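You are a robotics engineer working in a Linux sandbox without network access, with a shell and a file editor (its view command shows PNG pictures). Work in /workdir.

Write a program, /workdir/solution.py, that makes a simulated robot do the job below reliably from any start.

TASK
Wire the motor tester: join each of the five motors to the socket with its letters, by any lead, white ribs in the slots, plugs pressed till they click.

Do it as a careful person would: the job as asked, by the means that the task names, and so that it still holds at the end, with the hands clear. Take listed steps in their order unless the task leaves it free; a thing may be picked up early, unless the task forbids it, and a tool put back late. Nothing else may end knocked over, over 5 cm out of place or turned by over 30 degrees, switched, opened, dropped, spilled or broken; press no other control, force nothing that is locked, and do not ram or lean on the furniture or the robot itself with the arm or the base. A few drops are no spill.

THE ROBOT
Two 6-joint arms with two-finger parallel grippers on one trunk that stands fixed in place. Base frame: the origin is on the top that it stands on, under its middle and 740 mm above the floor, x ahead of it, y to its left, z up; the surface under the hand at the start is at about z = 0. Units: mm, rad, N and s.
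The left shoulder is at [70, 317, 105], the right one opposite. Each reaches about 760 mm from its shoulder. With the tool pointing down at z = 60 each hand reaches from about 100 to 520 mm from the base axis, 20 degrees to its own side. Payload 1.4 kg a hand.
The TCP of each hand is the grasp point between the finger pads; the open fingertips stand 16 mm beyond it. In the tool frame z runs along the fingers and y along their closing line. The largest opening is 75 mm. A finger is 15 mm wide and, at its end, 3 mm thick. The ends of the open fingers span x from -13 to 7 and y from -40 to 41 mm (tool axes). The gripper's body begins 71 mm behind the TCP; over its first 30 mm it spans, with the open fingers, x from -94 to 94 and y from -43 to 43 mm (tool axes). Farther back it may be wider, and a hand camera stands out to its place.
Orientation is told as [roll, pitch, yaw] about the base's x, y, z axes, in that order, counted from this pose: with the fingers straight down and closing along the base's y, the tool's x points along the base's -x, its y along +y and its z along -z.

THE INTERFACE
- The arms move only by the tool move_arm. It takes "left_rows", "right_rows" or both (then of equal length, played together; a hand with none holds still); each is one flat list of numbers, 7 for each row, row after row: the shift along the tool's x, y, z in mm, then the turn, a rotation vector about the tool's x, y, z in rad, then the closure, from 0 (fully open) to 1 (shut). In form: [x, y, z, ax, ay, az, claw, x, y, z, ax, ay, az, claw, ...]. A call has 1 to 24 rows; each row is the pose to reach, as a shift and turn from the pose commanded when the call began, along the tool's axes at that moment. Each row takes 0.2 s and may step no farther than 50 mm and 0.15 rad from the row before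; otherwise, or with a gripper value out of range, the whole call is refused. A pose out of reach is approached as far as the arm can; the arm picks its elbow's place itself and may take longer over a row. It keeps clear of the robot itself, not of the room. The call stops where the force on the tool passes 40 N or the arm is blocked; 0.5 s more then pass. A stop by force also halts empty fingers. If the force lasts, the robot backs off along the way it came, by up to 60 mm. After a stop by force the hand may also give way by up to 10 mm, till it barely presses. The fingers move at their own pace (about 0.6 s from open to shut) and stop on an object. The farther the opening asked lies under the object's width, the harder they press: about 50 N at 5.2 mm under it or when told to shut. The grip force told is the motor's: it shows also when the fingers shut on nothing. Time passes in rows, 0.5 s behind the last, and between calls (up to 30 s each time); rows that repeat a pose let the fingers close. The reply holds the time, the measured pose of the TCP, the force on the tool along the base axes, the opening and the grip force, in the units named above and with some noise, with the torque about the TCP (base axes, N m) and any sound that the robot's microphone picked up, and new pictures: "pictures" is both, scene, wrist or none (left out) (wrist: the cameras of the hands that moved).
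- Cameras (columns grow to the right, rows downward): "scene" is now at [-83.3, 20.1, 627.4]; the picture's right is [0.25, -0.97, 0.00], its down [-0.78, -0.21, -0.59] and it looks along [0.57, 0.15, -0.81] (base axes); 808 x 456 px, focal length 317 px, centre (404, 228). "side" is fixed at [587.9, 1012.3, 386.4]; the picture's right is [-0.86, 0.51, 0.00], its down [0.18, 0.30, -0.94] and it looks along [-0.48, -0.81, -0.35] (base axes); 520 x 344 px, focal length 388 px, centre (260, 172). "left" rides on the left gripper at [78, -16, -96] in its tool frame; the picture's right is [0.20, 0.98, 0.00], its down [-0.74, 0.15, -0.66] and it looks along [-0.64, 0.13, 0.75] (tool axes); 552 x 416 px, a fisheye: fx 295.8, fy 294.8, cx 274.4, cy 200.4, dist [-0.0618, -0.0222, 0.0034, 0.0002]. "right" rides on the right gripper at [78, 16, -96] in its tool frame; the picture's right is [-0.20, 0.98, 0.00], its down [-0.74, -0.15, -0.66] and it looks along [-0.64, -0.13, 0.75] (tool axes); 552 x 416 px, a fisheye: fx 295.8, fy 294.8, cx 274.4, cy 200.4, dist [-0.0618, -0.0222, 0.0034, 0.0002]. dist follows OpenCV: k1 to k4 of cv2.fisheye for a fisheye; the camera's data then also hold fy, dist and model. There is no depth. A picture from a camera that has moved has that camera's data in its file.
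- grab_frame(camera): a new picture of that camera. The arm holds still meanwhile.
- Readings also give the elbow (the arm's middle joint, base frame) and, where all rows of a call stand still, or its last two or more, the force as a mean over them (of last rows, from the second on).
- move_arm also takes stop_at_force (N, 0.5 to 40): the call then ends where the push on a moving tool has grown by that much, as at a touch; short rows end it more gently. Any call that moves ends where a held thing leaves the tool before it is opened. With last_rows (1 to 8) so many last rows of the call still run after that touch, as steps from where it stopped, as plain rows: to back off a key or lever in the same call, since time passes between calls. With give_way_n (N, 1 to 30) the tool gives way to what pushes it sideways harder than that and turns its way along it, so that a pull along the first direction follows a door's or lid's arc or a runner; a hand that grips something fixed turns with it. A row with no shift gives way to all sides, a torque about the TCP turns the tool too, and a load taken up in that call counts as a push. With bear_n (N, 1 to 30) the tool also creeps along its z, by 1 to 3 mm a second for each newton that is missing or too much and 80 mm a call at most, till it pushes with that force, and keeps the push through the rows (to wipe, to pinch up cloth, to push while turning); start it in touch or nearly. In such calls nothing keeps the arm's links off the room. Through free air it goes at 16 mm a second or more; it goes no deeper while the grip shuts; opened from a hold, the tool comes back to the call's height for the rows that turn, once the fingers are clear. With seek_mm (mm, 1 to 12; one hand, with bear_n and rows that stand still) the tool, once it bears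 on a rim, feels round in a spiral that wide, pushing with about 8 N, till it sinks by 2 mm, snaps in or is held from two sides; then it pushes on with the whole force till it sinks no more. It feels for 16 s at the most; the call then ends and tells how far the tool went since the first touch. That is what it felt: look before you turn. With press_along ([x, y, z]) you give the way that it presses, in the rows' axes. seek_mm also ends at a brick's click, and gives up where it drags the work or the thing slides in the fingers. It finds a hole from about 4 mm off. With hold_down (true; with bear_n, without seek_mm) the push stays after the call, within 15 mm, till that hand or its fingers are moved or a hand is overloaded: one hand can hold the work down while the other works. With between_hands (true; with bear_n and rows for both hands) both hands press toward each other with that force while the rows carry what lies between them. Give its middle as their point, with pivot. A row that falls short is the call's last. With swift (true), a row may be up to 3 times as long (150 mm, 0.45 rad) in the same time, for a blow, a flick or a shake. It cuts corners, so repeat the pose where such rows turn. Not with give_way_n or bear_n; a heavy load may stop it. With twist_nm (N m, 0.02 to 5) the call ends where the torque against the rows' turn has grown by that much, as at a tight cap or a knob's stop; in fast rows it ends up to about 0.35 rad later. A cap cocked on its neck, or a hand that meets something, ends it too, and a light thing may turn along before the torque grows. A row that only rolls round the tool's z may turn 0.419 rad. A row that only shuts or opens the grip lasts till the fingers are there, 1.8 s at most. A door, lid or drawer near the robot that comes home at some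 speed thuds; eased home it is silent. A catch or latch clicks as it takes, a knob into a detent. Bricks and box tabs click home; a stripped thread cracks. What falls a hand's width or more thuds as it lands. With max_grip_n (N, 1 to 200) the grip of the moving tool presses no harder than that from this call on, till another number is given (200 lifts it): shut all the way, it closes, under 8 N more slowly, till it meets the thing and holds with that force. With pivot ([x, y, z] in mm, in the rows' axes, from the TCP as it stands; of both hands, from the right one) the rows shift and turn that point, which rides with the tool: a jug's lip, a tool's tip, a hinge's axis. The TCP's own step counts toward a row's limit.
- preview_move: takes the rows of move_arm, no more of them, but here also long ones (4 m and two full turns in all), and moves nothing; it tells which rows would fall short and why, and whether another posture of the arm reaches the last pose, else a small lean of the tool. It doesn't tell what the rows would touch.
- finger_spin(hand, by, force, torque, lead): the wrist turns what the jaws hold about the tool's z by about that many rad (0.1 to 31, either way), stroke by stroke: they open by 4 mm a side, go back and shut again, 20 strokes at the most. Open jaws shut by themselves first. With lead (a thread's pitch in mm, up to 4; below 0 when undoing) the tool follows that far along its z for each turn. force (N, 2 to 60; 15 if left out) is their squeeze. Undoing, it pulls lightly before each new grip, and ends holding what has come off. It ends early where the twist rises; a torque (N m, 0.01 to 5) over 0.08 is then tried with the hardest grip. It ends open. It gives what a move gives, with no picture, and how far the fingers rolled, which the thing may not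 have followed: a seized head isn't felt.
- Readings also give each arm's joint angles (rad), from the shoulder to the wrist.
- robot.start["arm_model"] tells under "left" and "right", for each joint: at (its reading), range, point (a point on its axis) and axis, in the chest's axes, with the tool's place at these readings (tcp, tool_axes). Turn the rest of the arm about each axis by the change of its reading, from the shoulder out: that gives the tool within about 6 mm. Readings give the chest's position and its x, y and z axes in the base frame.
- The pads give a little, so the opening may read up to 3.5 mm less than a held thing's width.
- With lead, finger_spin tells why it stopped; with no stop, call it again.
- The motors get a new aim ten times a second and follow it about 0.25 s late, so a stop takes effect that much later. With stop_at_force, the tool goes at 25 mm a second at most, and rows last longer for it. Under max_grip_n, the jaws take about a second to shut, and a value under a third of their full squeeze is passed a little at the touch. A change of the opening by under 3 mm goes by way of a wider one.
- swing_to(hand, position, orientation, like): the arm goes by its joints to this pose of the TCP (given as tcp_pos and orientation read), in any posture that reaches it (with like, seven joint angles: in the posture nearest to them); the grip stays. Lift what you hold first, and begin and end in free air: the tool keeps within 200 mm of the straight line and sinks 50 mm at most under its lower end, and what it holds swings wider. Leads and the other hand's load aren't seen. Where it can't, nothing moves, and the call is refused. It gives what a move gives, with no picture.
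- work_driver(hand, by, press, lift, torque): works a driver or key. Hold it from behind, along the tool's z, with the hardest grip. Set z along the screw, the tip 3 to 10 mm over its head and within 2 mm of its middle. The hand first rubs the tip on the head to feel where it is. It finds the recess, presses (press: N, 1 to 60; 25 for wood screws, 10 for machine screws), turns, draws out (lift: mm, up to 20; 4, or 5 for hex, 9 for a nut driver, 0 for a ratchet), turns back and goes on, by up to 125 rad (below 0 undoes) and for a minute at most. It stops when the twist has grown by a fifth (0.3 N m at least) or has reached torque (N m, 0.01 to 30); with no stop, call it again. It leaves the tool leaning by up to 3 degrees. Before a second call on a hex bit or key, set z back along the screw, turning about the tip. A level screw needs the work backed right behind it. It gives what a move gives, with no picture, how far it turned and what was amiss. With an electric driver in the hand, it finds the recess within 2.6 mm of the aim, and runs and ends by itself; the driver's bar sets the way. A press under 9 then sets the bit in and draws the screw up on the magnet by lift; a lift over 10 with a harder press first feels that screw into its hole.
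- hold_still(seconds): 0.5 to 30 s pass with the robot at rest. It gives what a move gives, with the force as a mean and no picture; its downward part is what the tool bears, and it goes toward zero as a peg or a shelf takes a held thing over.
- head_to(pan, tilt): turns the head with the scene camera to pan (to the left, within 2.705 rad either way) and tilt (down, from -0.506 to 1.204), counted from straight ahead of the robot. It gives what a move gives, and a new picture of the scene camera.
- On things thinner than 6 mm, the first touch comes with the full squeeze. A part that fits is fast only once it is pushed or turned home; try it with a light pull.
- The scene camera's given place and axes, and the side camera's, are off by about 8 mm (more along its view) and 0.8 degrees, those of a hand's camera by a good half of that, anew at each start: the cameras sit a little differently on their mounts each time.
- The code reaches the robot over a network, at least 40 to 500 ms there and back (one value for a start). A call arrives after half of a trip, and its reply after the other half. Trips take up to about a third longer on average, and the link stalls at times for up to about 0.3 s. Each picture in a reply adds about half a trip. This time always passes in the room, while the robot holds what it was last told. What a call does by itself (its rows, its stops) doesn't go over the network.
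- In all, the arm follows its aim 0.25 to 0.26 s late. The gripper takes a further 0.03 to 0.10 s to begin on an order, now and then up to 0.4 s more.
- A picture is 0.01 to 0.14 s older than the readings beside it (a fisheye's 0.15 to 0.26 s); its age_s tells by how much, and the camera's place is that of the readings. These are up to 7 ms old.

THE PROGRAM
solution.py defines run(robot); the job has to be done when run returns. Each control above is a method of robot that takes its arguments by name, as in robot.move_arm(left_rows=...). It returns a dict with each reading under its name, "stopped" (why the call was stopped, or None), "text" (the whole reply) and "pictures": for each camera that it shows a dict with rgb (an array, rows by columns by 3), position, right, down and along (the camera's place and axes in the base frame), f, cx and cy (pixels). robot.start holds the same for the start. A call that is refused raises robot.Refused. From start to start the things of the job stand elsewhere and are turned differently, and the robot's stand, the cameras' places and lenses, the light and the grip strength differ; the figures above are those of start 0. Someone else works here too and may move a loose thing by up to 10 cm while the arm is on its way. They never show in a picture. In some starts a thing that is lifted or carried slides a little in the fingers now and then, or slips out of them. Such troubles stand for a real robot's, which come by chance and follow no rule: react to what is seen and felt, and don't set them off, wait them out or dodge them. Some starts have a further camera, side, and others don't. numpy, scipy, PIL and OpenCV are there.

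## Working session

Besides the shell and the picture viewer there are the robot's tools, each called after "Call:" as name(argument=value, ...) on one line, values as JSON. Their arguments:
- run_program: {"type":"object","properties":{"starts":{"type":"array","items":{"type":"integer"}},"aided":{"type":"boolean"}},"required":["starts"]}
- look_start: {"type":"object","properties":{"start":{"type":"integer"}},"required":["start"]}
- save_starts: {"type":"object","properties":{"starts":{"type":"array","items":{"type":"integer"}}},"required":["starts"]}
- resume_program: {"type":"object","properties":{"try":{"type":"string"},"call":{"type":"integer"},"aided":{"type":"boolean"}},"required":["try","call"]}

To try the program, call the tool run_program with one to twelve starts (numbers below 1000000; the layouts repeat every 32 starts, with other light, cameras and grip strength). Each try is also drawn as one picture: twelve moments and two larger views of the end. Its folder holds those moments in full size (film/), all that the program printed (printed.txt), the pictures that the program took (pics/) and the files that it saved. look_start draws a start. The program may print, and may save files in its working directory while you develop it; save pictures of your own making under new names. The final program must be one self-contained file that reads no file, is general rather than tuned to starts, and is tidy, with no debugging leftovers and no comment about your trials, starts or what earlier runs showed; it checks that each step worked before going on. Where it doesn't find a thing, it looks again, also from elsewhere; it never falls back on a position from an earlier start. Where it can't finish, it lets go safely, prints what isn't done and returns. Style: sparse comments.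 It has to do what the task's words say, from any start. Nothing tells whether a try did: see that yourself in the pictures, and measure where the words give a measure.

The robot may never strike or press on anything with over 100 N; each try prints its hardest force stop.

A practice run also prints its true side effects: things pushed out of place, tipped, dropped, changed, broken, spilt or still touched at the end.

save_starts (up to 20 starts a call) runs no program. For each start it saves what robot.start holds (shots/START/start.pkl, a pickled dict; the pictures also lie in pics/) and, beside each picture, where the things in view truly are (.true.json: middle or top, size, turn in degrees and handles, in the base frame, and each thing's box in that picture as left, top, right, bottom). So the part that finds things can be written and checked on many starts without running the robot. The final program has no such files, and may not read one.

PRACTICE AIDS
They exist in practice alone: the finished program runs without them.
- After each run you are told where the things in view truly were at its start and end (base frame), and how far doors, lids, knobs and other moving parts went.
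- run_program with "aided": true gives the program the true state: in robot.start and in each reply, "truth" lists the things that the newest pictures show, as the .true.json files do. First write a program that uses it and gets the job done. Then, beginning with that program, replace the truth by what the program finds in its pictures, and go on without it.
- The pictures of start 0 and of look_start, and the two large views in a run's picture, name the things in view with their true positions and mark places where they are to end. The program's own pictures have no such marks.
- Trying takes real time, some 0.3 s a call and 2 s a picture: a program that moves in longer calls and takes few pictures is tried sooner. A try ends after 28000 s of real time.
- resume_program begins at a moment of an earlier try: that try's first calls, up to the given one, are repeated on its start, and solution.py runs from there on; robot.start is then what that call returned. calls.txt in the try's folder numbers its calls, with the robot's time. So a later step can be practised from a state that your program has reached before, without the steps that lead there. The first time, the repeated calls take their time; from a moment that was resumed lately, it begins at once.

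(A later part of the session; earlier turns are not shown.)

```bash
cd /workdir; cat src/s0_geo.py src/s4_arm.py
```

```text
"""Wires the motor tester with the left arm.

Each plug is picked up where it lies, stood upright between the fingers against the end of the socket box,
and pressed into its socket under the hand camera. All poses are in the tester's frame (mm, rad).
"""
import cv2
import numpy as np
from scipy.optimize import linear_sum_assignment
from scipy.spatial.transform import Rotation

UP = np.array([0.0, 0.0, 1.0])
rad = np.radians
norm = np.linalg.norm


# ---------------------------------------------------------------- geometry
def rot(v):
    return cv2.Rodrigues(np.asarray(v, float))[0]


def rotvec(R):
    return Rotation.from_matrix(R).as_rotvec()


def pose(R=None, p=(0, 0, 0)):
    M = np.eye(4)
    M[:3, 3] = p
    if R is not None:
        M[:3, :3] = R
    return M


def inv(M):
    return pose(M[:3, :3].T, -M[:3, :3].T @ M[:3, 3])


def apply(M, P):
    return np.asarray(P, float) @ M[:3, :3].T + M[:3, 3]


def twist(x):
    return pose(rot(x[3:6]), x[:3])


def untwist(M):
    return np.r_[M[:3, 3], rotvec(M[:3, :3])]


def shifted(M, d):
    return pose(M[:3, :3], M[:3, 3] + d)


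def unit(v):
    return np.asarray(v, float) / (norm(v) + 1e-12)


def from_segment(p, a, b):
    return norm(p - a - np.clip((p - a) @ (b - a) / ((b - a) @ (b - a)), 0, 1) * (b - a))


def heading(angle):
    return np.array([np.cos(angle), np.sin(angle), 0.0])


def axes(x, z):
    """Rotation with this z axis and its x axis as near to x as can be."""
    z = unit(z)
    x = unit(x - (x @ z) * z)
    return np.array([x, np.cross(z, x), z]).T


def leaning(towards, lean):
    """Tool pointing down with the camera on this side; a positive lean swings the fingertips that way."""
    h = unit([towards[0], towards[1], 0.0])
    return axes(UP * np.sin(lean) + h * np.cos(lean), h * np.sin(lean) - UP * np.cos(lean))


def camera_pose(cam):
    return pose(axes(np.array(cam['right'], float), cam['along']), cam['position'])


def project(cam, P):
    P = np.asarray(P, float)
    if 'dist' not in cam:
        return P[..., :2] / np.maximum(P[..., 2:], 1e-3) * cam['f'] + [cam['cx'], cam['cy']]
    r = np.hypot(P[..., 0], P[..., 1]) + 1e-9
    t = np.minimum(np.arctan2(r, P[..., 2]), 1.5)
    d = t * np.polyval([*cam['dist'][::-1], 1], t * t) / r
    return np.stack([cam['f'] * d * P[..., 0] + cam['cx'], cam['fy'] * d * P[..., 1] + cam['cy']], -1)


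def ray(cam, U):
    U = np.asarray(U, float)
    x, y = (U[..., 0] - cam['cx']) / cam['f'], (U[..., 1] - cam['cy']) / cam.get('fy', cam['f'])
    d = np.hypot(x, y) + 1e-9
    t = np.arctan(d)
    if 'dist' in cam:
        for _ in range(10):
            t = d / np.polyval([*cam['dist'][::-1], 1], np.minimum(t * t, 2.2))
    return np.stack([np.sin(t) * x / d, np.sin(t) * y / d, np.cos(t)], -1)


def gauss_newton(residual, x, robust=0, scale=1.0, rounds=4):
    """Least squares; the first `robust` residuals get Cauchy weights. Gives x, the residuals and the weighted Jacobian."""
    x = np.array(x, float)
    for _ in range(rounds):
        r = residual(x)
        w = np.ones(len(r))
        w[:robust] = (1 + (r[:robust] / scale) ** 2) ** -0.5
        J = np.array([(residual(x + 1e-5 * e) - r) / 1e-5 for e in np.eye(len(x))]).T * w[:, None]
        x -= np.linalg.solve(J.T @ J + 1e-9 * np.eye(len(x)), J.T @ (r * w))
    return x, residual(x), J


# ---------------------------------------------------------------- the arm
JOINTS = [0, 1, 3, 4, 5, 6]
FRICTION = np.array([5.0, 9.0, 10.0, 7.0, 7.0, 7.0]) / 1000
STIFFNESS = np.array([80.0, 80, 80, 10, 10, 10]) * 1000
MASSES = [(1, 0.8), (1, 0.4), (2, 0.5), (2, 0.4), (3, 0.4), (5, 0.9)]


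class Chain:
    """The left arm's kinematics as its motors read them, in the base frame."""

    def __init__(self, start):
        model, chest = start['arm_model']['left'], np.array(start['chest position'], float)
        self.zero, self.range, self.points, self.axes = (np.array(model[k], float)[JOINTS] for k in ('at', 'range', 'point', 'axis'))
        self.points += chest
        self.axes /= norm(self.axes, axis=1, keepdims=True)
        self.tool = pose(axes(np.array(model['tool_axes'][0]), model['tool_axes'][2]), chest + model['tcp'])

    def links(self, q):
        M, A, P = np.eye(4), [], []
        for axis, point, angle in zip(self.axes, self.points, q - self.zero):
            A.append(M[:3, :3] @ axis)
            P.append(M[:3, :3] @ point + M[:3, 3])
            R = rot(axis * angle)
            M = M @ pose(R, point - R @ point)
        return M @ self.tool, np.array(A), np.array(P)

    def forward(self, q):
        return self.links(q)[0]

    def inverse(self, G, q):
        """Joint angles near q that give G, whatever the joints' ranges; None if there are none."""
        for _ in range(40):
            M, A, P = self.links(q)
            miss = np.r_[(G[:3, 3] - M[:3, 3]) / 200, rotvec(G[:3, :3] @ M[:3, :3].T)]
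            if np.abs(miss).max() < 1e-4:
                return q
            J = np.vstack([np.cross(A, M[:3, 3] - P).T / 200, A.T])
            step = np.linalg.solve(J.T @ J + 1e-4 * np.eye(6), J.T @ miss)
            q = q + step * min(1, 0.5 / np.abs(step).max())
        return None

    def seed(self, G):
        """Joint angles to start the search for G from."""
        out = np.arctan2(*(G[:3, 3] - self.points[0])[1::-1])
        return np.array([-out, 0.2, 1.9, 1.2, np.pi / 2, (np.arctan2(G[1, 0], G[0, 0]) - out) % (2 * np.pi) - np.pi])

    def room(self, q):
        """How much nearer (mm) the hand may come to its own shoulder."""
        M, _, (foot, shoulder, elbow, *_) = self.links(q)
        camera, tcp, *sides = apply(M, [[78, -16, -96], [0, 0, 0], [0, 40, -85], [0, -40, -85]])
        return min(norm(camera - shoulder) - 75, from_segment(camera, shoulder, elbow) - 62,
                   from_segment(tcp, foot * [1, 1, 0], foot) - 102, *(from_segment(p, shoulder, elbow) - 73 for p in sides))

    def slack(self, q):
        """Distance of the joints from their nearest stop."""
        return min((q - self.range[:, 0]).min(), (self.range[:, 1] - q).min())

    def load(self, q):
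        """Rough torque of the arm's own weight at each joint."""
        M, A, P = self.links(q)
        centres = [(P[1] + P[2]) / 2, P[2], (P[2] + P[3]) / 2, P[3], P[4], apply(M, [0, 0, -110])]
        levers = np.array(centres)[:, None] - P
        weights = np.array([[m * (k <= last) for k in range(6)] for last, m in MASSES]) * 9.81e-3
        return (weights * (levers[..., 0] * A[:, 1] - levers[..., 1] * A[:, 0])).sum(0)


class Calibration:
    """Where the tool and its camera truly are, fitted to the hand camera's views of the tester.

    Unknowns: the base's pose, the joints' offsets, their sag under load and the camera's mount.
    """
    MEAN = np.r_[0, 0, 0, 0, -0.018, 0, np.zeros(6), 0.001, 0.003, 0.007, 0.015, np.zeros(6)]
    SPREAD = np.r_[20, 12, 5, 0.008, 0.008, 0.03, 0.01, 0.015, 0.025, 0.07, 0.035, 0.035,
                   0.0005, 0.002, 0.005, 0.006, 0.8, 0.8, 0.8, 0.007, 0.007, 0.007]
    SCATTER = np.diag(np.repeat([0.5, 0.0025], 3) ** 2)

    def __init__(self, chain, board, mount):
        self.chain, self.board, self.first_mount, self.views = chain, board, mount, []
        self.x = np.zeros(len(self.MEAN))
        self.base, self.offsets, self.sag, self.mount = self.unpack(self.x)

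    def unpack(self, x):
        mount = self.first_mount @ pose(rot(x[19:22]))
        return inv(self.board) @ twist(x[:6]), x[6:12], np.r_[0, x[12:16], 0], shifted(mount, x[16:19])

    def tool(self, q):
        return self.base @ self.chain.forward(q + self.offsets + self.sag * self.chain.load(q))

    def joints(self, G):
        G = inv(self.base) @ G
        true = self.chain.inverse(G, self.chain.seed(G))
        return None if true is None else true - self.offsets - self.sag * self.chain.load(true - self.offsets)

    def add(self, q, X, information):
        values, vectors = np.linalg.eigh(information @ np.linalg.inv(np.eye(6) + self.SCATTER @ information))
        self.views.append((q, self.chain.load(q), inv(X), (vectors * np.sqrt(np.maximum(values, 0))).T))
        self.views = self.views[:8] + self.views[8:][-24:]

        def residual(x):
            base, offsets, sag, mount = self.unpack(x)
            misses = [root @ untwist(inv(base @ self.chain.forward(q + offsets + sag * load) @ mount) @ seen)
                      for q, load, seen, root in self.views]
            return np.r_[np.ravel(misses), (x - self.MEAN) / self.SPREAD]
        few = len(self.views) < 5
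        self.x = gauss_newton(residual, self.x, 6 * len(self.views), 30 if few else 3, 4 if few else 1)[0]
        self.base, self.offsets, self.sag, self.mount = self.unpack(self.x)


class Blocked(Exception):
    """The arm was stopped or could not get where it was sent."""


class Arm:
    def __init__(self, robot, board):
        self.robot, self.chain, self.clicks, self.pops = robot, Chain(robot.start), 0, 0
        self.read(robot.start)
        self.command, self.claw = self.q, 1 - min(self.width, 75) / 75
        self.lag = np.array([-FRICTION, FRICTION])
        mount = inv(self.chain.forward(self.q)) @ camera_pose(robot.start['pictures']['left'])
        self.calibration = Calibration(self.chain, board, mount)
        self.synchronise()

    def read(self, reply):
        R = Rotation.from_euler('xyz', reply['left_orientation']).as_matrix() @ np.diag([-1.0, 1, -1])
        q = np.array(reply['left_joint angles'])[JOINTS]
        exact = self.chain.inverse(pose(R, reply['left_tcp_pos']), q)
        self.q = q if exact is None else exact
        self.width, self.reply = reply['left_grip_width'], reply
        self.picture = reply['pictures'].get('left')
        self.clicks += str(reply.get('heard')).count('snap')
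        self.pops += str(reply.get('heard')).count('pop')

    def synchronise(self):
        """Make the commanded pose, from which rows count, the one that was last read."""
        self.command, reply = self.q, self.reply
        try:
            self.read(self.robot.swing_to(hand='left', position=reply['left_tcp_pos'], orientation=reply['left_orientation'],
                                          like=reply['left_joint angles']))
        except self.robot.Refused:
            dbg('swing refused')
            pass

    @property
    def tool(self):
        return self.calibration.tool(self.q)

    @property
    def foot(self):
        return apply(self.calibration.base, self.chain.points[0]) * [1, 1, 0]

    def reaches(self, G, slack=0.04):
        q = self.calibration.joints(G)
        return q is not None and self.chain.slack(q) > slack and self.chain.room(q) > 0

    def eased(self, G):
        """A pose near G that the arm can take."""
        for _ in range(25):
            q, out = self.calibration.joints(G), unit((G[:3, 3] - self.foot) * [1, 1, 0])
            if q is None:
                G = pose(rot(np.cross(out, UP) * 0.08) @ G[:3, :3], G[:3, 3] - 8 * out)
            elif q[3] > self.chain.range[3, 1] - 0.03:
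                G = pose(rot(np.cross(out, UP) * (q[3] - self.chain.range[3, 1] + 0.04)) @ G[:3, :3], G[:3, 3])
            elif self.chain.room(q) < 4:
                G = shifted(G, out * (8 - self.chain.room(q)))
            else:
                break
        return G

    def follow(self, path, width=None, look=False, rest=0, **options):
        """Run through these joint angles."""
        if width is not None:
            self.claw = 1 - min(width, 75) / 75
        path = list(path) + [path[-1]] * (rest + 2 * look)
        while path:
            part, path = path[:24], path[24:]
            back = inv(self.chain.forward(self.command))
            rows = [float(v) for q in part for v in (*untwist(back @ self.chain.forward(q)), self.claw)]
            self.read(self.robot.move_arm(left_rows=rows, pictures='wrist' if look and not path else 'none', **options))
            self.command = part[-1]
            if self.reply['stopped'] or 'out of reach' in self.reply['text']:
                stopped, picture = self.reply['stopped'], self.picture
                short = norm((self.chain.forward(self.q) - self.chain.forward(self.command))[:3, 3])
                dbg('  short', short, stopped, self.tool[:3, 3])
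                self.synchronise()
                self.picture = picture
                if stopped or short > 18:
                    raise Blocked(stopped or 'out of reach')

    def between(self, a, b, step=35.0, turn=0.13):
        """Joint angles from a to b, close enough to each other to be rows."""
        n = 1
        while True:
            path = [a + (b - a) * k / n for k in range(n + 1)]
            poses = [self.chain.forward(q) for q in path]
            moves = np.array([untwist(inv(u) @ v) for u, v in zip(poses, poses[1:])])
            over = max(norm(moves[:, :3], axis=1).max() / step, norm(moves[:, 3:], axis=1).max() / turn)
            if over <= 1:
                return path[1:]
            n = max(n + 1, int(n * over))

    def aim(self, q, start, force):
        """The command that brings the soft joints from `start` to rest at q, with the fingertips exerting this force."""
        M, A, P = self.chain.links(q + self.calibration.offsets)
        torque = np.cross(A, apply(M, [0, 0, 30]) - P) @ (force @ self.calibration.base[:3, :3])
        rising = np.clip((q - start) / 0.003 + 0.5, 0, 1)
        q = q + (1 - rising) * self.lag[0] + rising * self.lag[1] + torque / STIFFNESS
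        return np.clip(q, self.chain.range[:, 0] + 0.004, self.chain.range[:, 1] - 0.004)

    def go(self, poses, step=35.0, turn=0.13, forces=None, free=True, **options):
        """Move through these poses of the tool; step and turn, per row, may be given for each of them.

        A move that ends in free air tells how far each joint trails its command.
        """
        path, last, n, ways = [self.command], self.q, len(poses), np.zeros(6)
        for G, force, s, t in zip(poses, np.zeros((n, 3)) if forces is None else forces, *np.broadcast_arrays(step, turn, range(n))[:2]):
            q = self.calibration.joints(G)
            if q is None:
                raise Blocked('out of reach')
            path += self.between(path[-1], self.aim(q, last, force), s, t)
            last, ways = q, q - last
        self.follow(path[1:], **options)
        dbg('    go', 'q', (self.q * 1000).round(), 'way', (ways * 1000).round(), 'lag', ((self.command - self.q) * 1000).round(1), 'err', (self.tool - poses[-1])[:3, 3], 'F' * (forces is not None))
        if free and forces is None:
            for k, sign in enumerate((-1, 1)):
                lag = sign * np.clip(sign * (self.command - self.q), 0.3 * FRICTION, 4 * FRICTION)
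                self.lag[k] = np.where(sign * ways > 0.002, lag, self.lag[k])

    def settle(self, G, tolerance, free=True):
        for _ in range(2):
            if norm(apply(self.tool, [0, 0, 12]) - apply(G, [0, 0, 12])) > tolerance:
                self.go([G], step=5, free=free)

    def route(self, G, height):
        """Poses that lead up from here, across at this height, and to above G."""
        ends = [self.eased(shifted(M, UP * max(0, height - M[2, 3]))) for M in (self.tool, G)]
        a, b = (self.calibration.joints(M) for M in ends)
        if a is None or b is None:
            raise Blocked('out of reach')
        n = int(np.abs(b - a).max() / 0.45) + 1
        across = [self.calibration.tool(a + (b - a) * k / n) for k in range(1, n)]
        return [ends[0]] + [self.eased(shifted(M, UP * max(0, height - M[2, 3]))) for M in across] + [ends[1]]

    def travel(self, G, height, **options):
        poses = self.route(G, height)
        self.go(poses + [G], step=[45] * len(poses) + [25], turn=0.14, **options)

    def grip(self, width, **options):
        self.follow([self.command], width=width, rest=1, **options)
```

```bash
cd /workdir; cat src/s5_plan.py
```

```text
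# ---------------------------------------------------------------- planning
SOCKET_AXES = axes(np.array([-1.0, 0, 0]), -UP)
WALLS = {side: (np.array([63, side * 161.3, 46]), np.array([0, -side, 0.0])) for side in (1, -1)}
FINGERTIP = np.array([6.5, 0, 16])
LEAD_REACH = 270.0


def fingertips(width):
    """Points on the fingers' last 18 mm."""
    return np.array([[x, side * (width / 2 + y), z] for side in (-1, 1)
                     for z, back, thick in ((16, -4.6, 2.8), (7, -13, 4.4), (-2, -21, 5.9))
                     for x in np.linspace(6.5, back, 3) for y in (0, thick)])


def hand(width):
    """Points on the rest of the hand and its camera."""
    heel = [(-30, -10, 9), (-36, -17, 11), (-43, -25, 14), (-50, -30, 16), (-56, -35, 18), (-66, -39, 20), (-75, -43, 21), (-94, -49, 24)]
    front = [(x, z, thick) for x in (6.5, -15) for z, thick in ((-11, 9), (-21, 13), (-33, 17), (-49, 24))]
    fingers = [[x, side * (width / 2 + y), z] for side in (-1, 1) for x, z, thick in heel + front for y in (0, thick / 2, thick)]
    body = [[x, y, z] for x in (-94, -68, -42, -16, 8) for y in (-43, -20, 0, 20, 43) for z in (-71, -110, -190)]
    camera = [[x, y, z] for x in (40, 72, 96) for y in (-29, -5) for z in (-94, -120)]
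    return np.array(fingers + body + camera, float)


def seated_pose(socket, depth=10.0):
    return pose(SOCKET_AXES, SOCKETS[socket] + (16 - depth) * UP)


class Planner:
    def __init__(self, arm, seated):
        self.arm, self.seated = arm, seated

    def clearance(self, P, more=()):
        """Least distance of these points from the tester, the seated plugs, the arm's foot and the mast."""
        plugs = [[SOCKETS[s] - (w, w + 1.7, 0), SOCKETS[s] + (w, w + 1.7, top)] for s in self.seated for w, top in ((6.3, 22), (2.5, 36))]
        solids = np.array([*SOLIDS, *plugs, *more])
        d = np.maximum(solids[:, 0] - P[:, None], P[:, None] - solids[:, 1])
        gaps = [(norm(np.maximum(d, 0), axis=-1) + np.minimum(d.max(-1), 0)).min(), P[:, 2].min()]
        mast = self.arm.calibration.base[:3, 3]
        for centre, radius, top in ((self.arm.foot, 45, 130), (mast, 54, 55), (mast, 34, 600)):
            gaps.append(np.maximum(norm(P[:, :2] - centre[:2], axis=1) - radius, P[:, 2] - top).min())
        return min(gaps)

    def crowding(self, G, width):
        """0 where the hand has ample room, over 1 where it would touch something."""
        P = apply(G, hand(width))
        sign = np.minimum(P[:, 0] - 140 - 0.55 * P[:, 2], 310 - np.abs(P[:, 1])).max()
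        return max(0, 1.1 - self.clearance(P) / 12) + np.clip(sign / 60, 0, 0.5)

    def tangle(self, G):
        """0..1: how deep the hand reaches in among the leads that are plugged in."""
        P, depth = apply(G, hand(16)), 0.0
        for colour in set(self.seated.values()):
            ends = [SOCKETS[s][:2] for s, c in self.seated.items() if c == colour]
            gap = norm(P[:, None, :2] - np.linspace(ends[0], ends[-1], 8), axis=-1).min(1)
            depth = max(depth, (np.clip((45 - gap) / 30, 0, 1) * np.clip((185 - P[:, 2]) / 60, 0, 1)).max())
        return depth

    def swings(self, socket, roll):
        """The swings at which a plug held with this roll can be pressed into the socket."""
        good = []
        for swing in rad(np.arange(-24, 25, 4)):
            hold = Hold.by_tail(swing, roll, 8)
            poses = [seated_pose(socket, d) @ inv(hold.pose) for d in (-15, 10, 28)]
            if all(self.arm.reaches(G) for G in poses) and self.crowding(poses[1], 24) < 0.8:
                good.append(swing)
        return good

    def pivot(self, hold, goal, side):
        """Tool poses that turn the plug against the end motor's side, and the hold to expect; None if there are none.

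        The nose is pushed on the wall till the fingertips touch that too. Then the tool leans over till the swing is right.
        """
        point, inward = WALLS[side]

        def touching(lean):
            R = leaning(inward, lean)
            return pose(R, point + 5 * np.tan(min(lean, 0)) * inward - R @ FINGERTIP)

        def needed_lean(swing):
            x, _, z = hold.swung(swing).tip - FINGERTIP
            return np.arctan2(-x, z)
        goal = next((s for s in goal + rad(np.arange(0, 40, 2)) if self.arm.reaches(touching(needed_lean(s)), 0.05)), None)
        if goal is None or goal > hold.swing:
            return None
        last = needed_lean(goal)
        first = min(np.clip(rad(48) - hold.swing, rad(-28), rad(10)), last)
        stop = touching(first)
        reach = (apply(stop, hold.tip) - point) @ inward
        start = shifted(stop, -max(reach, 0) * (inward + np.tan(max(0, hold.swing + first - rad(8))) * UP) - 2 * UP)
        start = shifted(start, UP * max(0, 20 - apply(start, hold.tip)[2]))
        return [start] + [touching(lean) for lean in np.linspace(first, last, int((last - first) / 0.2) + 2)], hold.swung(goal)

    def grasp_pose(self, P, swing, roll):
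        """(tool pose, hold, cost) for a plug with the pose P, or None."""
        closing = P[:3, :3] @ rot([0, 0, -roll * np.pi / 2])[:, 1]
        turn = min(rad([0, 4, -4, 8, -8]), key=lambda t: max(0.15, abs((rot(P[:3, 2] * t) @ closing)[2])) + 0.2 * abs(t))
        G = P @ pose(rot([0, 0, turn])) @ inv(Hold.by_tail(swing, roll).pose)
        if -G[2, 2] < np.cos(rad(45)):
            return None
        tips = apply(G, np.r_[fingertips(24), fingertips(16)])
        for lift in np.arange(max(0, 0.2 - tips[:, 2].min()), 9, 0.5):
            if self.clearance(tips - lift * G[:3, 2]) > 0.1:
                G = shifted(G, -lift * G[:3, 2])
                return G, Hold(apply(inv(G), P[:3, 3]), swing, roll), max(0, lift - 4) / 3
        return None

    def grasps(self, P, rolls=range(4)):
        """(cost, tool pose, hold) of every way to take the plug. At a small swing the palm would push on its lead."""
        found = []
        for roll in rolls:
            for swing in rad(np.arange(-110, 101, 5)):
                grasp = self.grasp_pose(P, swing, roll)
                if grasp is None:
                    continue
                G, hold, cost = grasp
                crowding = self.crowding(G, 26)
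                if crowding < 1 and self.arm.reaches(G, 0.05) and self.arm.reaches(shifted(G, 30 * way_out(G)), 0.02):
                    steep = max(0, np.arccos(-G[2, 2]) - rad(20))
                    awkward = min(2 * max(0, rad(65) - abs(swing)), 1.2) + 0.8 * max(0, abs(swing) - rad(65))
                    found.append((cost + crowding + self.tangle(G) + awkward + 1.5 * steep + 0.4 * (roll % 2), G, hold))
        return sorted(found, key=lambda g: g[0])

    def choose(self, P, socket):
        """(cost, hold, whether the plug can then be plugged in) of the best grasp, or None."""
        grasps = self.grasps(P)
        swings = {roll: self.swings(socket, roll) for roll in {hold.roll for _, _, hold in grasps}}
        usable = [(cost + 0.1 * max(0, 5 - len(swings[hold.roll])), hold, True) for cost, _, hold in grasps
                  if swings[hold.roll] and hold.swing > min(swings[hold.roll])]
        return min(usable or [(cost + 5, hold, False) for cost, _, hold in grasps], key=lambda g: g[0], default=None)

    def lookout(self, p, towards):
        """A tool pose from which the camera sees the point p aslant, from the side `towards` as nearly as may be."""
        options, points = [], np.r_[fingertips(70), hand(70)]
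        for h in map(heading, rad(np.arange(0, 360, 15))):
            for height, back in ((70, 40), (100, 50), (70, 0), (100, -20), (130, -20)):
                G = self.arm.eased(pose(leaning(h, 0), p + height * UP + back * h))
                if self.arm.reaches(G, 0.02) and self.clearance(apply(G, points)) > 20:
                    camera = G @ self.arm.calibration.mount
                    sight = camera[:3, 3] - p
                    blocked = max(0, 6 - self.clearance(p + np.linspace(0.08, 0.6, 14)[:, None] * sight))
                    off = np.arccos(unit(apply(inv(camera), p)) @ unit([0, -0.2, 1]))
                    risk = 2 * self.tangle(G) + 2 * self.crowding(G, 70)
                    options.append((norm(sight) / 80 + blocked / 3 + 3 * max(0, off - 0.25) + risk - 3 * unit(sight) @ towards, G))
                    if not blocked and not risk:
                        break
        return min(options, key=lambda o: o[0])[1] if options else None

    def resting_place(self, hold, anchor, avoid):
        """A tool pose that lays the held plug down across the line to the arm's foot, where it can be taken from either side."""
        here, side, options = self.arm.tool, np.sign(hold.swing) or 1, []
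        lean = side * np.clip(np.pi / 2 - abs(hold.swing), rad(-20), rad(22))
        for x in range(-160, 101, 20):
            for y in range(-320, 321, 20):
                p = np.array([x, y, 0.0])
                span = 200 if anchor is None else norm((p - anchor)[:2])
                if span > LEAD_REACH or abs(y) < 205 and x > -140 and abs(x) > 10:
                    continue
                inward = np.arctan2(*(self.arm.foot - p)[1::-1])
                for turn in rad([-103, 103]):
                    h = heading(inward + turn)
                    natural = here[:3, 0] * side if anchor is None else unit((p - anchor) * [1, 1, 0])
                    near = min([norm((p - o)[:2]) for o in avoid] + [60])
                    cost = (norm((p - here[:3, 3])[:2]) / 200 - side * h @ natural + max(0, 190 - span) / 60
                            + (60 - near) / 15 + 0.7 * (abs(y) < 205) + 1.0 * (abs(y) < 205 and x > -140))
                    options.append((cost, p, h))
        for _, p, h in sorted(options, key=lambda o: o[0])[:150]:
            R = leaning(h, lean)
            G = pose(R, p - R @ hold.middle)
            P = apply(G, np.r_[fingertips(24), apply(hold.pose, np.concatenate(PLUG))])
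            G = shifted(G, UP * (0.5 - (P[:, 2] - support(P)).min()))
            if G[2, 3] < 55 and self.arm.reaches(G) and self.crowding(G, 26) < 0.3:
                return G
        return None


def way_out(G):
    """The steepest way up from a grasp along which neither finger meets the plug."""
    return unit(UP - G[2, 1] * G[:3, 1])


def fits(swing, swings):
    return min(abs(swing - s) for s in swings) < rad(5)


def middle_swing(swings):
    """The swing nearest to straight that leaves some room to both sides."""
    low, high = min(swings) + rad(6), max(swings) - rad(6)
    return np.clip(rad(2), low, high) if low < high else (low + high) / 2
```

```bash
cd /workdir; sed -n 1,290p src/s6_job.py
```

```text
# ---------------------------------------------------------------- the job
LIGHT_GRIP, FIRM_GRIP = 5, 40
CLEAR_HEIGHT = 195.0
ATTEMPTS = 9
SURVEY = [((-45, 80, 150), 180), ((-45, -100, 150), 160), ((-70, -260, 140), 130), ((-70, 260, 140), 215), ((-20, 0, 130), 180)]
SEARCH = [((-10, 270, 150), 270), ((-10, -270, 150), 90), ((-110, 300, 150), 200), ((-110, -300, 150), 140), ((-45, 0, 190), 180),
          ((90, 110, 190), 200), ((90, -110, 190), 160), ((-150, 200, 150), 270), ((-150, -200, 150), 90)]
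LANDINGS = ((-80, -55, -105), (225, 205))
END_SOCKETS = {1: ('motor', 0), -1: ('motor', 4)}


class Failed(Exception):
    """A step did not work; the plug has to be looked for again."""


class Wiring:
    def __init__(self, robot):
        self.robot, self.marks = robot, landmarks({})
        self.seated, self.sightings, self.bench = {}, {colour: [] for colour in HUES}, None
        self.laid, self.landed, self.hold = [], {}, None
        self.arm = Arm(robot, self.find_tester())
        self.plan = Planner(self.arm, self.seated)
        self.calibrate()

    # ---- seeing
    def find_tester(self):
        picture, (pan, tilt) = self.robot.start['pictures']['scene'], self.robot.start['head pan, tilt']
        best = search_board(picture, self.marks)
        for turn in (0.25, 0.5, -0.2):
            if best[0] > 0.7:
                break
            best = max(best, search_board(self.robot.head_to(pan=pan + turn, tilt=tilt)['pictures']['scene'], self.marks),
                       key=lambda b: b[0])
        if best[0] < 0.35:
            raise Failed('the tester is not in sight')
        return best[1]

    def visit(self, place, angle, **options):
        G = self.arm.eased(pose(leaning(heading(rad(angle)), 0), place))
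        self.arm.travel(G, CLEAR_HEIGHT if self.seated else 145, look=True, **options)

    def calibrate(self):
        """Look over the tester and the leads; fit the camera's mount and the arm's errors, and read the letters."""
        arm, c, shots, fixes = self.arm, self.arm.calibration, [], []
        for place, angle in SURVEY:
            self.visit(place, angle, width=30)
            shots.append((arm.q, arm.picture))
        colours = [b for b in (bench_colour(p['rgb']) for _, p in shots) if b is not None]
        self.bench = np.median(colours, 0)
        X, share = fit_fingers(arm.picture, np.max([p['rgb'] for _, p in shots], 0), inv(c.mount), arm.width, self.bench)
        if share > 0.5:
            c.first_mount = c.mount = inv(X)
        dbg('fingers', share, c.mount[:3, 3], self.bench)
        for k in [0, 1, 4, 2, 3] + list(range(5, 5 + len(SEARCH))):
            if k >= len(shots):
                self.visit(*SEARCH[(k - 1) % len(SEARCH)])
                shots.append((arm.q, arm.picture))
            q, picture = shots[k]
            reach, doubt = (30, (15, 0.07)) if len(fixes) < 2 else (12, (6, 0.03))
            fix = track_board(picture, inv(c.tool(q) @ c.mount), self.marks, reach, doubt)
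            dbg('  cal', k, fix and fix[2], fix and untwist(inv(c.tool(q) @ c.mount) @ inv(fix[0])) * [1, 1, 1, 57, 57, 57])
            if fix and fix[2] >= 6:
                c.add(q, *fix[:2])
                fixes.append((picture, fix[0]))
            self.names = read_names(fixes) if k >= 3 and k != 4 and len(fixes) >= 3 else None
            if self.names:
                break
        else:
            raise Failed("the tester's letters can't be read")
        self.marks = landmarks(self.names)
        for q, picture in shots:
            self.note(View(picture, c.tool(q) @ c.mount, self.bench, finger_hulls(picture, inv(c.mount), arm.width)))

    def sockets_of(self, colour):
        return [s for s, c in self.seated.items() if c == colour]

    def note(self, view):
        """Remember where loose plugs show in this view, and forget the places that it shows empty."""
        eye = view.C[:3, 3]
        for colour, places in self.sightings.items():
            taken = view.pixels(np.array([seated_pose(s)[:3, 3] + 5 * UP for s in self.sockets_of(colour)]).reshape(-1, 3))
            if len(taken) == 2:
                places.clear()
                continue
            found = [p for p in view.patches(colour) if abs(p[0]) < 300 and abs(p[1]) < 440 and p[1] > self.arm.foot[1] - 490
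                     and not (norm(taken - view.pixels(p), axis=1) < 14 * view.cam['f'] / norm(p - eye)).any()]
            kept = [o for o in places if all(norm(o - p) > 24 for p in found) and not (view.shows(o) and norm(o - eye) < 330)]
            places[:] = found + kept

    def view(self, held=False):
        """The last picture, placed by the tester where that shows; with the tool's pose by the same reckoning."""
        arm, c = self.arm, self.arm.calibration
        C = arm.tool @ c.mount
        fix = track_board(arm.picture, inv(C), self.marks, 4, (1.5, 0.008)) or track_board(arm.picture, inv(C), self.marks, 9, (4, 0.02))
        dbg('   fix', fix and fix[2], fix and untwist(inv(C) @ inv(fix[0])) * [1, 1, 1, 57, 57, 57], 'call', ncall())
        if fix and fix[2] >= 4:
            c.add(arm.q, *fix[:2])
        self.seen_tool = inv(fix[0]) @ inv(c.mount) if fix else arm.tool
        view = View(arm.picture, arm.tool @ c.mount, self.bench, finger_hulls(arm.picture, inv(c.mount), arm.width))
        if not held:
            self.note(view)
        return view

    def see_hold(self, colour, guesses):
        """How the plug sits in the fingers in the last picture."""
        arm = self.arm
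        if not 10 < arm.width < 17.5:
            raise Failed(f'the fingers stand {arm.width} mm apart')
        mount = arm.calibration.mount
        view = View(arm.picture, mount, self.bench, finger_hulls(arm.picture, inv(mount), arm.width, (-1,)))
        hold, match = fit_hold(view, colour, guesses)
        if match < 0.6:
            wider = fit_hold(view, colour, guesses[0].nearby((0, -7, 7), (0, -0.4, 0.4, 0.8)))
            hold, match = wider if wider[1] > match + 0.12 else (hold if match > 0.45 else guesses[0], match)
        dbg('  held', hold.middle, round(deg(hold.swing)), hold.roll, round(match, 2), 'w', arm.width, arm.reply['left_finger_force'], truth(self, colour), true_hold(self, colour))
        snap(view, hold.pose, f'held {match:.2f}', self, colour)
        if match < 0.2:
            raise Failed('no plug shows between the fingers')
        self.hold = hold
        return hold

    def examine(self, colour, p):
        """(pose, views) of the loose plugs of this colour about p, from close by and from more sides till the rib shows."""
        arm, views, guesses = self.arm, [], []
        outward = np.sign(p[1]) if p[0] > -60 else np.sign(arm.foot[1] - p[1])
        towards = first = unit([-1, 0.3 * outward, 0]) if p[0] > -60 else unit(arm.foot - p * [1, 1, 0])
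        if self.sockets_of(colour) and abs(p[1]) > 140:
            outward = -np.sign(p[1])
            towards = first = unit([-0.6, -outward, 0])
        for look in range(3):
            G = self.plan.lookout(p, towards)
            if G is None:
                break
            near = norm((G - arm.tool)[:2, 3]) < 60 and G[:3, 0] @ arm.tool[:3, 0] > 0.85 or not self.seated
            arm.travel(G, max(G[2, 3] + 30, 120) if near else CLEAR_HEIGHT, width=70, look=True)
            self.sightings[colour] = [o for o in self.sightings[colour] if norm(o - p) > 30]
            before = list(self.sightings[colour])
            view = self.view()
            spots = [o for o in self.sightings[colour] if not any(o is b for b in before) and norm(o - p) < (45 if views else 130)]
            spots = sorted(spots, key=lambda o: norm(o - p))[:1 if views else 2]
            if not spots and not views:
                dbg('  nothing at', p, truth(self, colour))
                break
            views = [view] + views if spots else views
            found = [identify_plug(views, colour, guess_plug(view, colour, o) + guesses) for o in spots]
            for f in found:  # dbg
                P, m = f[0]  # dbg
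                dbg('  plug', P[:3, 3], 'nose', P[:3, 2], 'rib', P[:3, 0], round(m, 2), [round(v.rib_evidence(colour, P), 2) for v in views], truth(self, colour)); snap(view, P, f'plug{look} {m:.2f}', self, colour)
            sure = [(f[0][0], views) for f in found if plain_to_see(views, colour, f)]
            if sure:
                return sure
            if found:
                P, match = found[0][0]
                p, guesses = P[:3, 3], distinct_axes(found[0])
            if match < 0.3:
                break
            if look == 2 and match > 0.5:
                return [(P, views)]
            if match < 0.6:
                views, guesses = views[1:], []
            towards = rot([0, 0, -outward * rad((70, -70, 0)[look])]) @ first
        self.sightings[colour] = [o for o in self.sightings[colour] if norm(o - p) > 30]
        return []

    def find(self, colour, anchor):
        """Loose plugs of this colour: first where they were last seen, then anywhere."""
        centre = anchor if anchor is not None else np.mean(self.sightings[colour] or [np.zeros(3)], 0)
        for place in [None] + sorted(SEARCH, key=lambda s: norm((s[0] - centre)[:2])):
            if place:
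                self.visit(*place, width=70)
                self.view()
            for _ in range(3):
                likely = [p for p in self.sightings[colour] if anchor is None or norm(p - anchor) < 380]
                found = likely and self.examine(colour, likely[0])
                if found:
                    return found
        raise Failed(f'no loose {colour} plug is in sight')

    def rise(self, view, socket):
        """How far (mm) the plug in this socket stands above its seat, and how well it matches."""
        P, colour = seated_pose(socket), self.seated[socket]
        fits = [fit_plug([view], colour, lambda x: shifted(P, x + start * UP), np.zeros(3), lambda x: x * [2, 2, 0.05]) + (start,)
                for start in (0, 5)]
        x, match, start = max(fits, key=lambda f: f[1])
        dbg('  rise', socket, x + start * UP, round(match, 2), truth(self, colour)); snap(view, shifted(P, x + start * UP), f'seat {match:.2f}', self, colour)
        return x[2] + start, match

    # ---- handling
    def follow_plug(self, colour, P, afloat):
        """The pose, in the last picture, of the plug that was at P."""
        view = self.view()
        spots = [o for o in view.patches(colour) if norm(o - P[:3, 3]) < 30]

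        def best(starts):
            return max((refit_plug([view], colour, S, (0.05, 0.05, 0.05, 10, 10, 14), 2.0, afloat=afloat) for S in starts),
                       key=lambda f: f[1])
        Q, match = best([P] + [slid(view, pose(P[:3, :3], o), P[2, 3]) for o in spots])
        if match < 0.8 and spots:
            turned = [pose(P[:3, :3] @ rot(sign * 0.35 * e), spots[0]) for e in np.eye(3) for sign in (1, -1)]
            Q, match = max((Q, match + 0.03), best(slid(view, S, P[2, 3] - 2) for S in turned), key=lambda f: f[1])
        dbg('  near', Q[:3, 3], Q[:3, 2], Q[:3, 0], round(match, 2), 'gap', round(height_over_support(Q), 1), truth(self, colour))
        snap(view, Q, f'near {match:.2f}', self, colour)
        if match < 0.45:
            raise Failed('the plug is not where it was')
        return Q

    def pick(self, colour, P, views, hold):
        """Take the plug lightly, looking again on the way down, for the hand may push its lead."""
        arm, gap = self.arm, height_over_support(P)
        afloat = gap if gap > 4 and len(views) > 1 else 0.0
        heights = [36, 12]
        for look in range(6):
            grasp = self.plan.grasp_pose(P, hold.swing, hold.roll)
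            if look or grasp is None:
                grasp = min([g for g in self.plan.grasps(P, [hold.roll])], default=[None] * 3,
                            key=lambda g: g[0] + 1.5 * norm(rotvec(g[1][:3, :3].T @ arm.tool[:3, :3])))[1:]
            G, hold = grasp[:2]
            if G is None or look and G[:3, 0] @ arm.tool[:3, 0] < 0.7:
                raise Failed('the plug has moved to where it cannot be taken this way')
            if not heights:
                break
            above = shifted(G, heights.pop(0) * way_out(G))
            if look == 0:
                arm.travel(above, max(above[2, 3] + 35, arm.tool[2, 3]), width=40, look=True)
            else:
                arm.go([above], step=10, width=32, look=True)
            Q = self.follow_plug(colour, P, afloat)
            if not heights and look < 3 and norm(apply(Q, [0, 0, -14]) - apply(P, [0, 0, -14])) > 4:
                heights = [8]
            P = Q
        self.sightings[colour].insert(0, P[:3, 3])
        low = shifted(G, -1.0 * UP)
        arm.go([low], step=5, width=28, free=False)
        arm.settle(low, 1.8, free=False)
        dbg('  down', (arm.tool - G)[:3, 3], hold.middle, round(deg(hold.swing)), 'axis', G[:3, 2], arm.reply['left_contact_force'], truth(self, colour))
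        if norm((arm.tool - G)[:3, 3]) > 6:
            raise Failed('something is in the way of the hand')
        arm.grip(0, max_grip_n=LIGHT_GRIP)
        if arm.width > 17.5:
            dbg('  stalled', arm.width)
            arm.go([shifted(arm.tool, 1.5 * UP)], free=False)
            arm.grip(0)
        if not 10 < arm.width < 17.5:
            raise Failed(f'the fingers closed to {arm.width} mm')
        G = arm.tool
        middle = apply(inv(G), P[:3, 3])
        arm.go([arm.eased(shifted(G, 35 * UP))], step=12, look=True)
        self.sightings[colour] = [o for o in self.sightings[colour] if norm(o - P[:3, 3]) > 24]
        roll = hold.roll
        if abs(arm.width + 0.5 - hold.width) > 1.8:
            turned = {(roll + k) % 4: rolled(P, k * np.pi / 2) for k in (-1, 1)}
            roll = max(turned, key=lambda r: sum(v.rib_evidence(colour, turned[r]) for v in views)
                       + 0.5 * (G @ Hold(middle, hold.swing, r).pose)[:3, 0] @ P[:3, 0])
        return self.see_hold(colour, Hold(middle, hold.swing, roll).nearby())

    def stand_up(self, colour, hold, swings, side):
        """Turn the lightly held plug against the end motor on this side until it has one of these swings."""
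        arm, inward, goal = self.arm, WALLS[side][1], middle_swing(swings)
        for attempt in range(3):
            pivot = None if fits(hold.swing, swings) or hold.swing < goal else self.plan.pivot(hold, goal, side)
            if pivot is None:
                break
            (start, *poses), expected = pivot
            push = 1 + 0.7 * min(arm.reply['left_finger_force'], 14)
            dbg('  pivot', 0, start[:3, 3], inward, 'goal', round(deg(goal)), deg(np.array(swings))[[0, -1]], 'expect', expected.middle, round(deg(expected.swing)))
            arm.travel(shifted(start, 3 * UP - 10 * inward), 0 if attempt else CLEAR_HEIGHT)
            arm.go([start, poses[0]], step=[5, 8], forces=[inward, push * inward], rest=1)
            dbg('  first', push, (arm.tool - poses[0])[:3, 3], truth(self, colour), true_hold(self, colour))
            if (poses[0] - arm.tool)[:3, 3] @ inward > 3:
                push *= 1.5
                arm.go(poses[:1], step=8, forces=[push * inward], rest=1)
                dbg('  push', push, (arm.tool - poses[0])[:3, 3], truth(self, colour))
            arm.go(poses[1:], step=12, turn=0.1, forces=[0.8 * push * inward] * len(poses[1:]), rest=1)
            dbg('  wall', 0, (arm.tool - poses[-1])[:3, 3], deg(rotvec(poses[-1][:3, :3].T @ arm.tool[:3, :3])), truth(self, colour))
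            away = shifted(poses[-1], -8 * inward)
            arm.go([away, arm.eased(shifted(away, 30 * UP))], step=20, look=True)
            hold = self.see_hold(colour, expected.nearby((0, -4, 3), (0, 0.15, -0.15)))
        return hold

    def lay_down(self, colour, hold, anchor):
        arm = self.arm
        avoid = [p for c, places in self.sightings.items() if c != colour for p in places[:2]] + self.laid[-3:]
        G = self.plan.resting_place(hold, anchor, avoid)
        if G is None:
            raise Failed('no place to lay the plug')
        dbg('  lay', G[:3, 3], G[:3, 0])
        arm.travel(shifted(G, 12 * UP), CLEAR_HEIGHT)
        arm.go([G], step=6, free=False)
        self.laid.append(apply(G, hold.middle))
        self.sightings[colour].insert(0, self.laid[-1])
```

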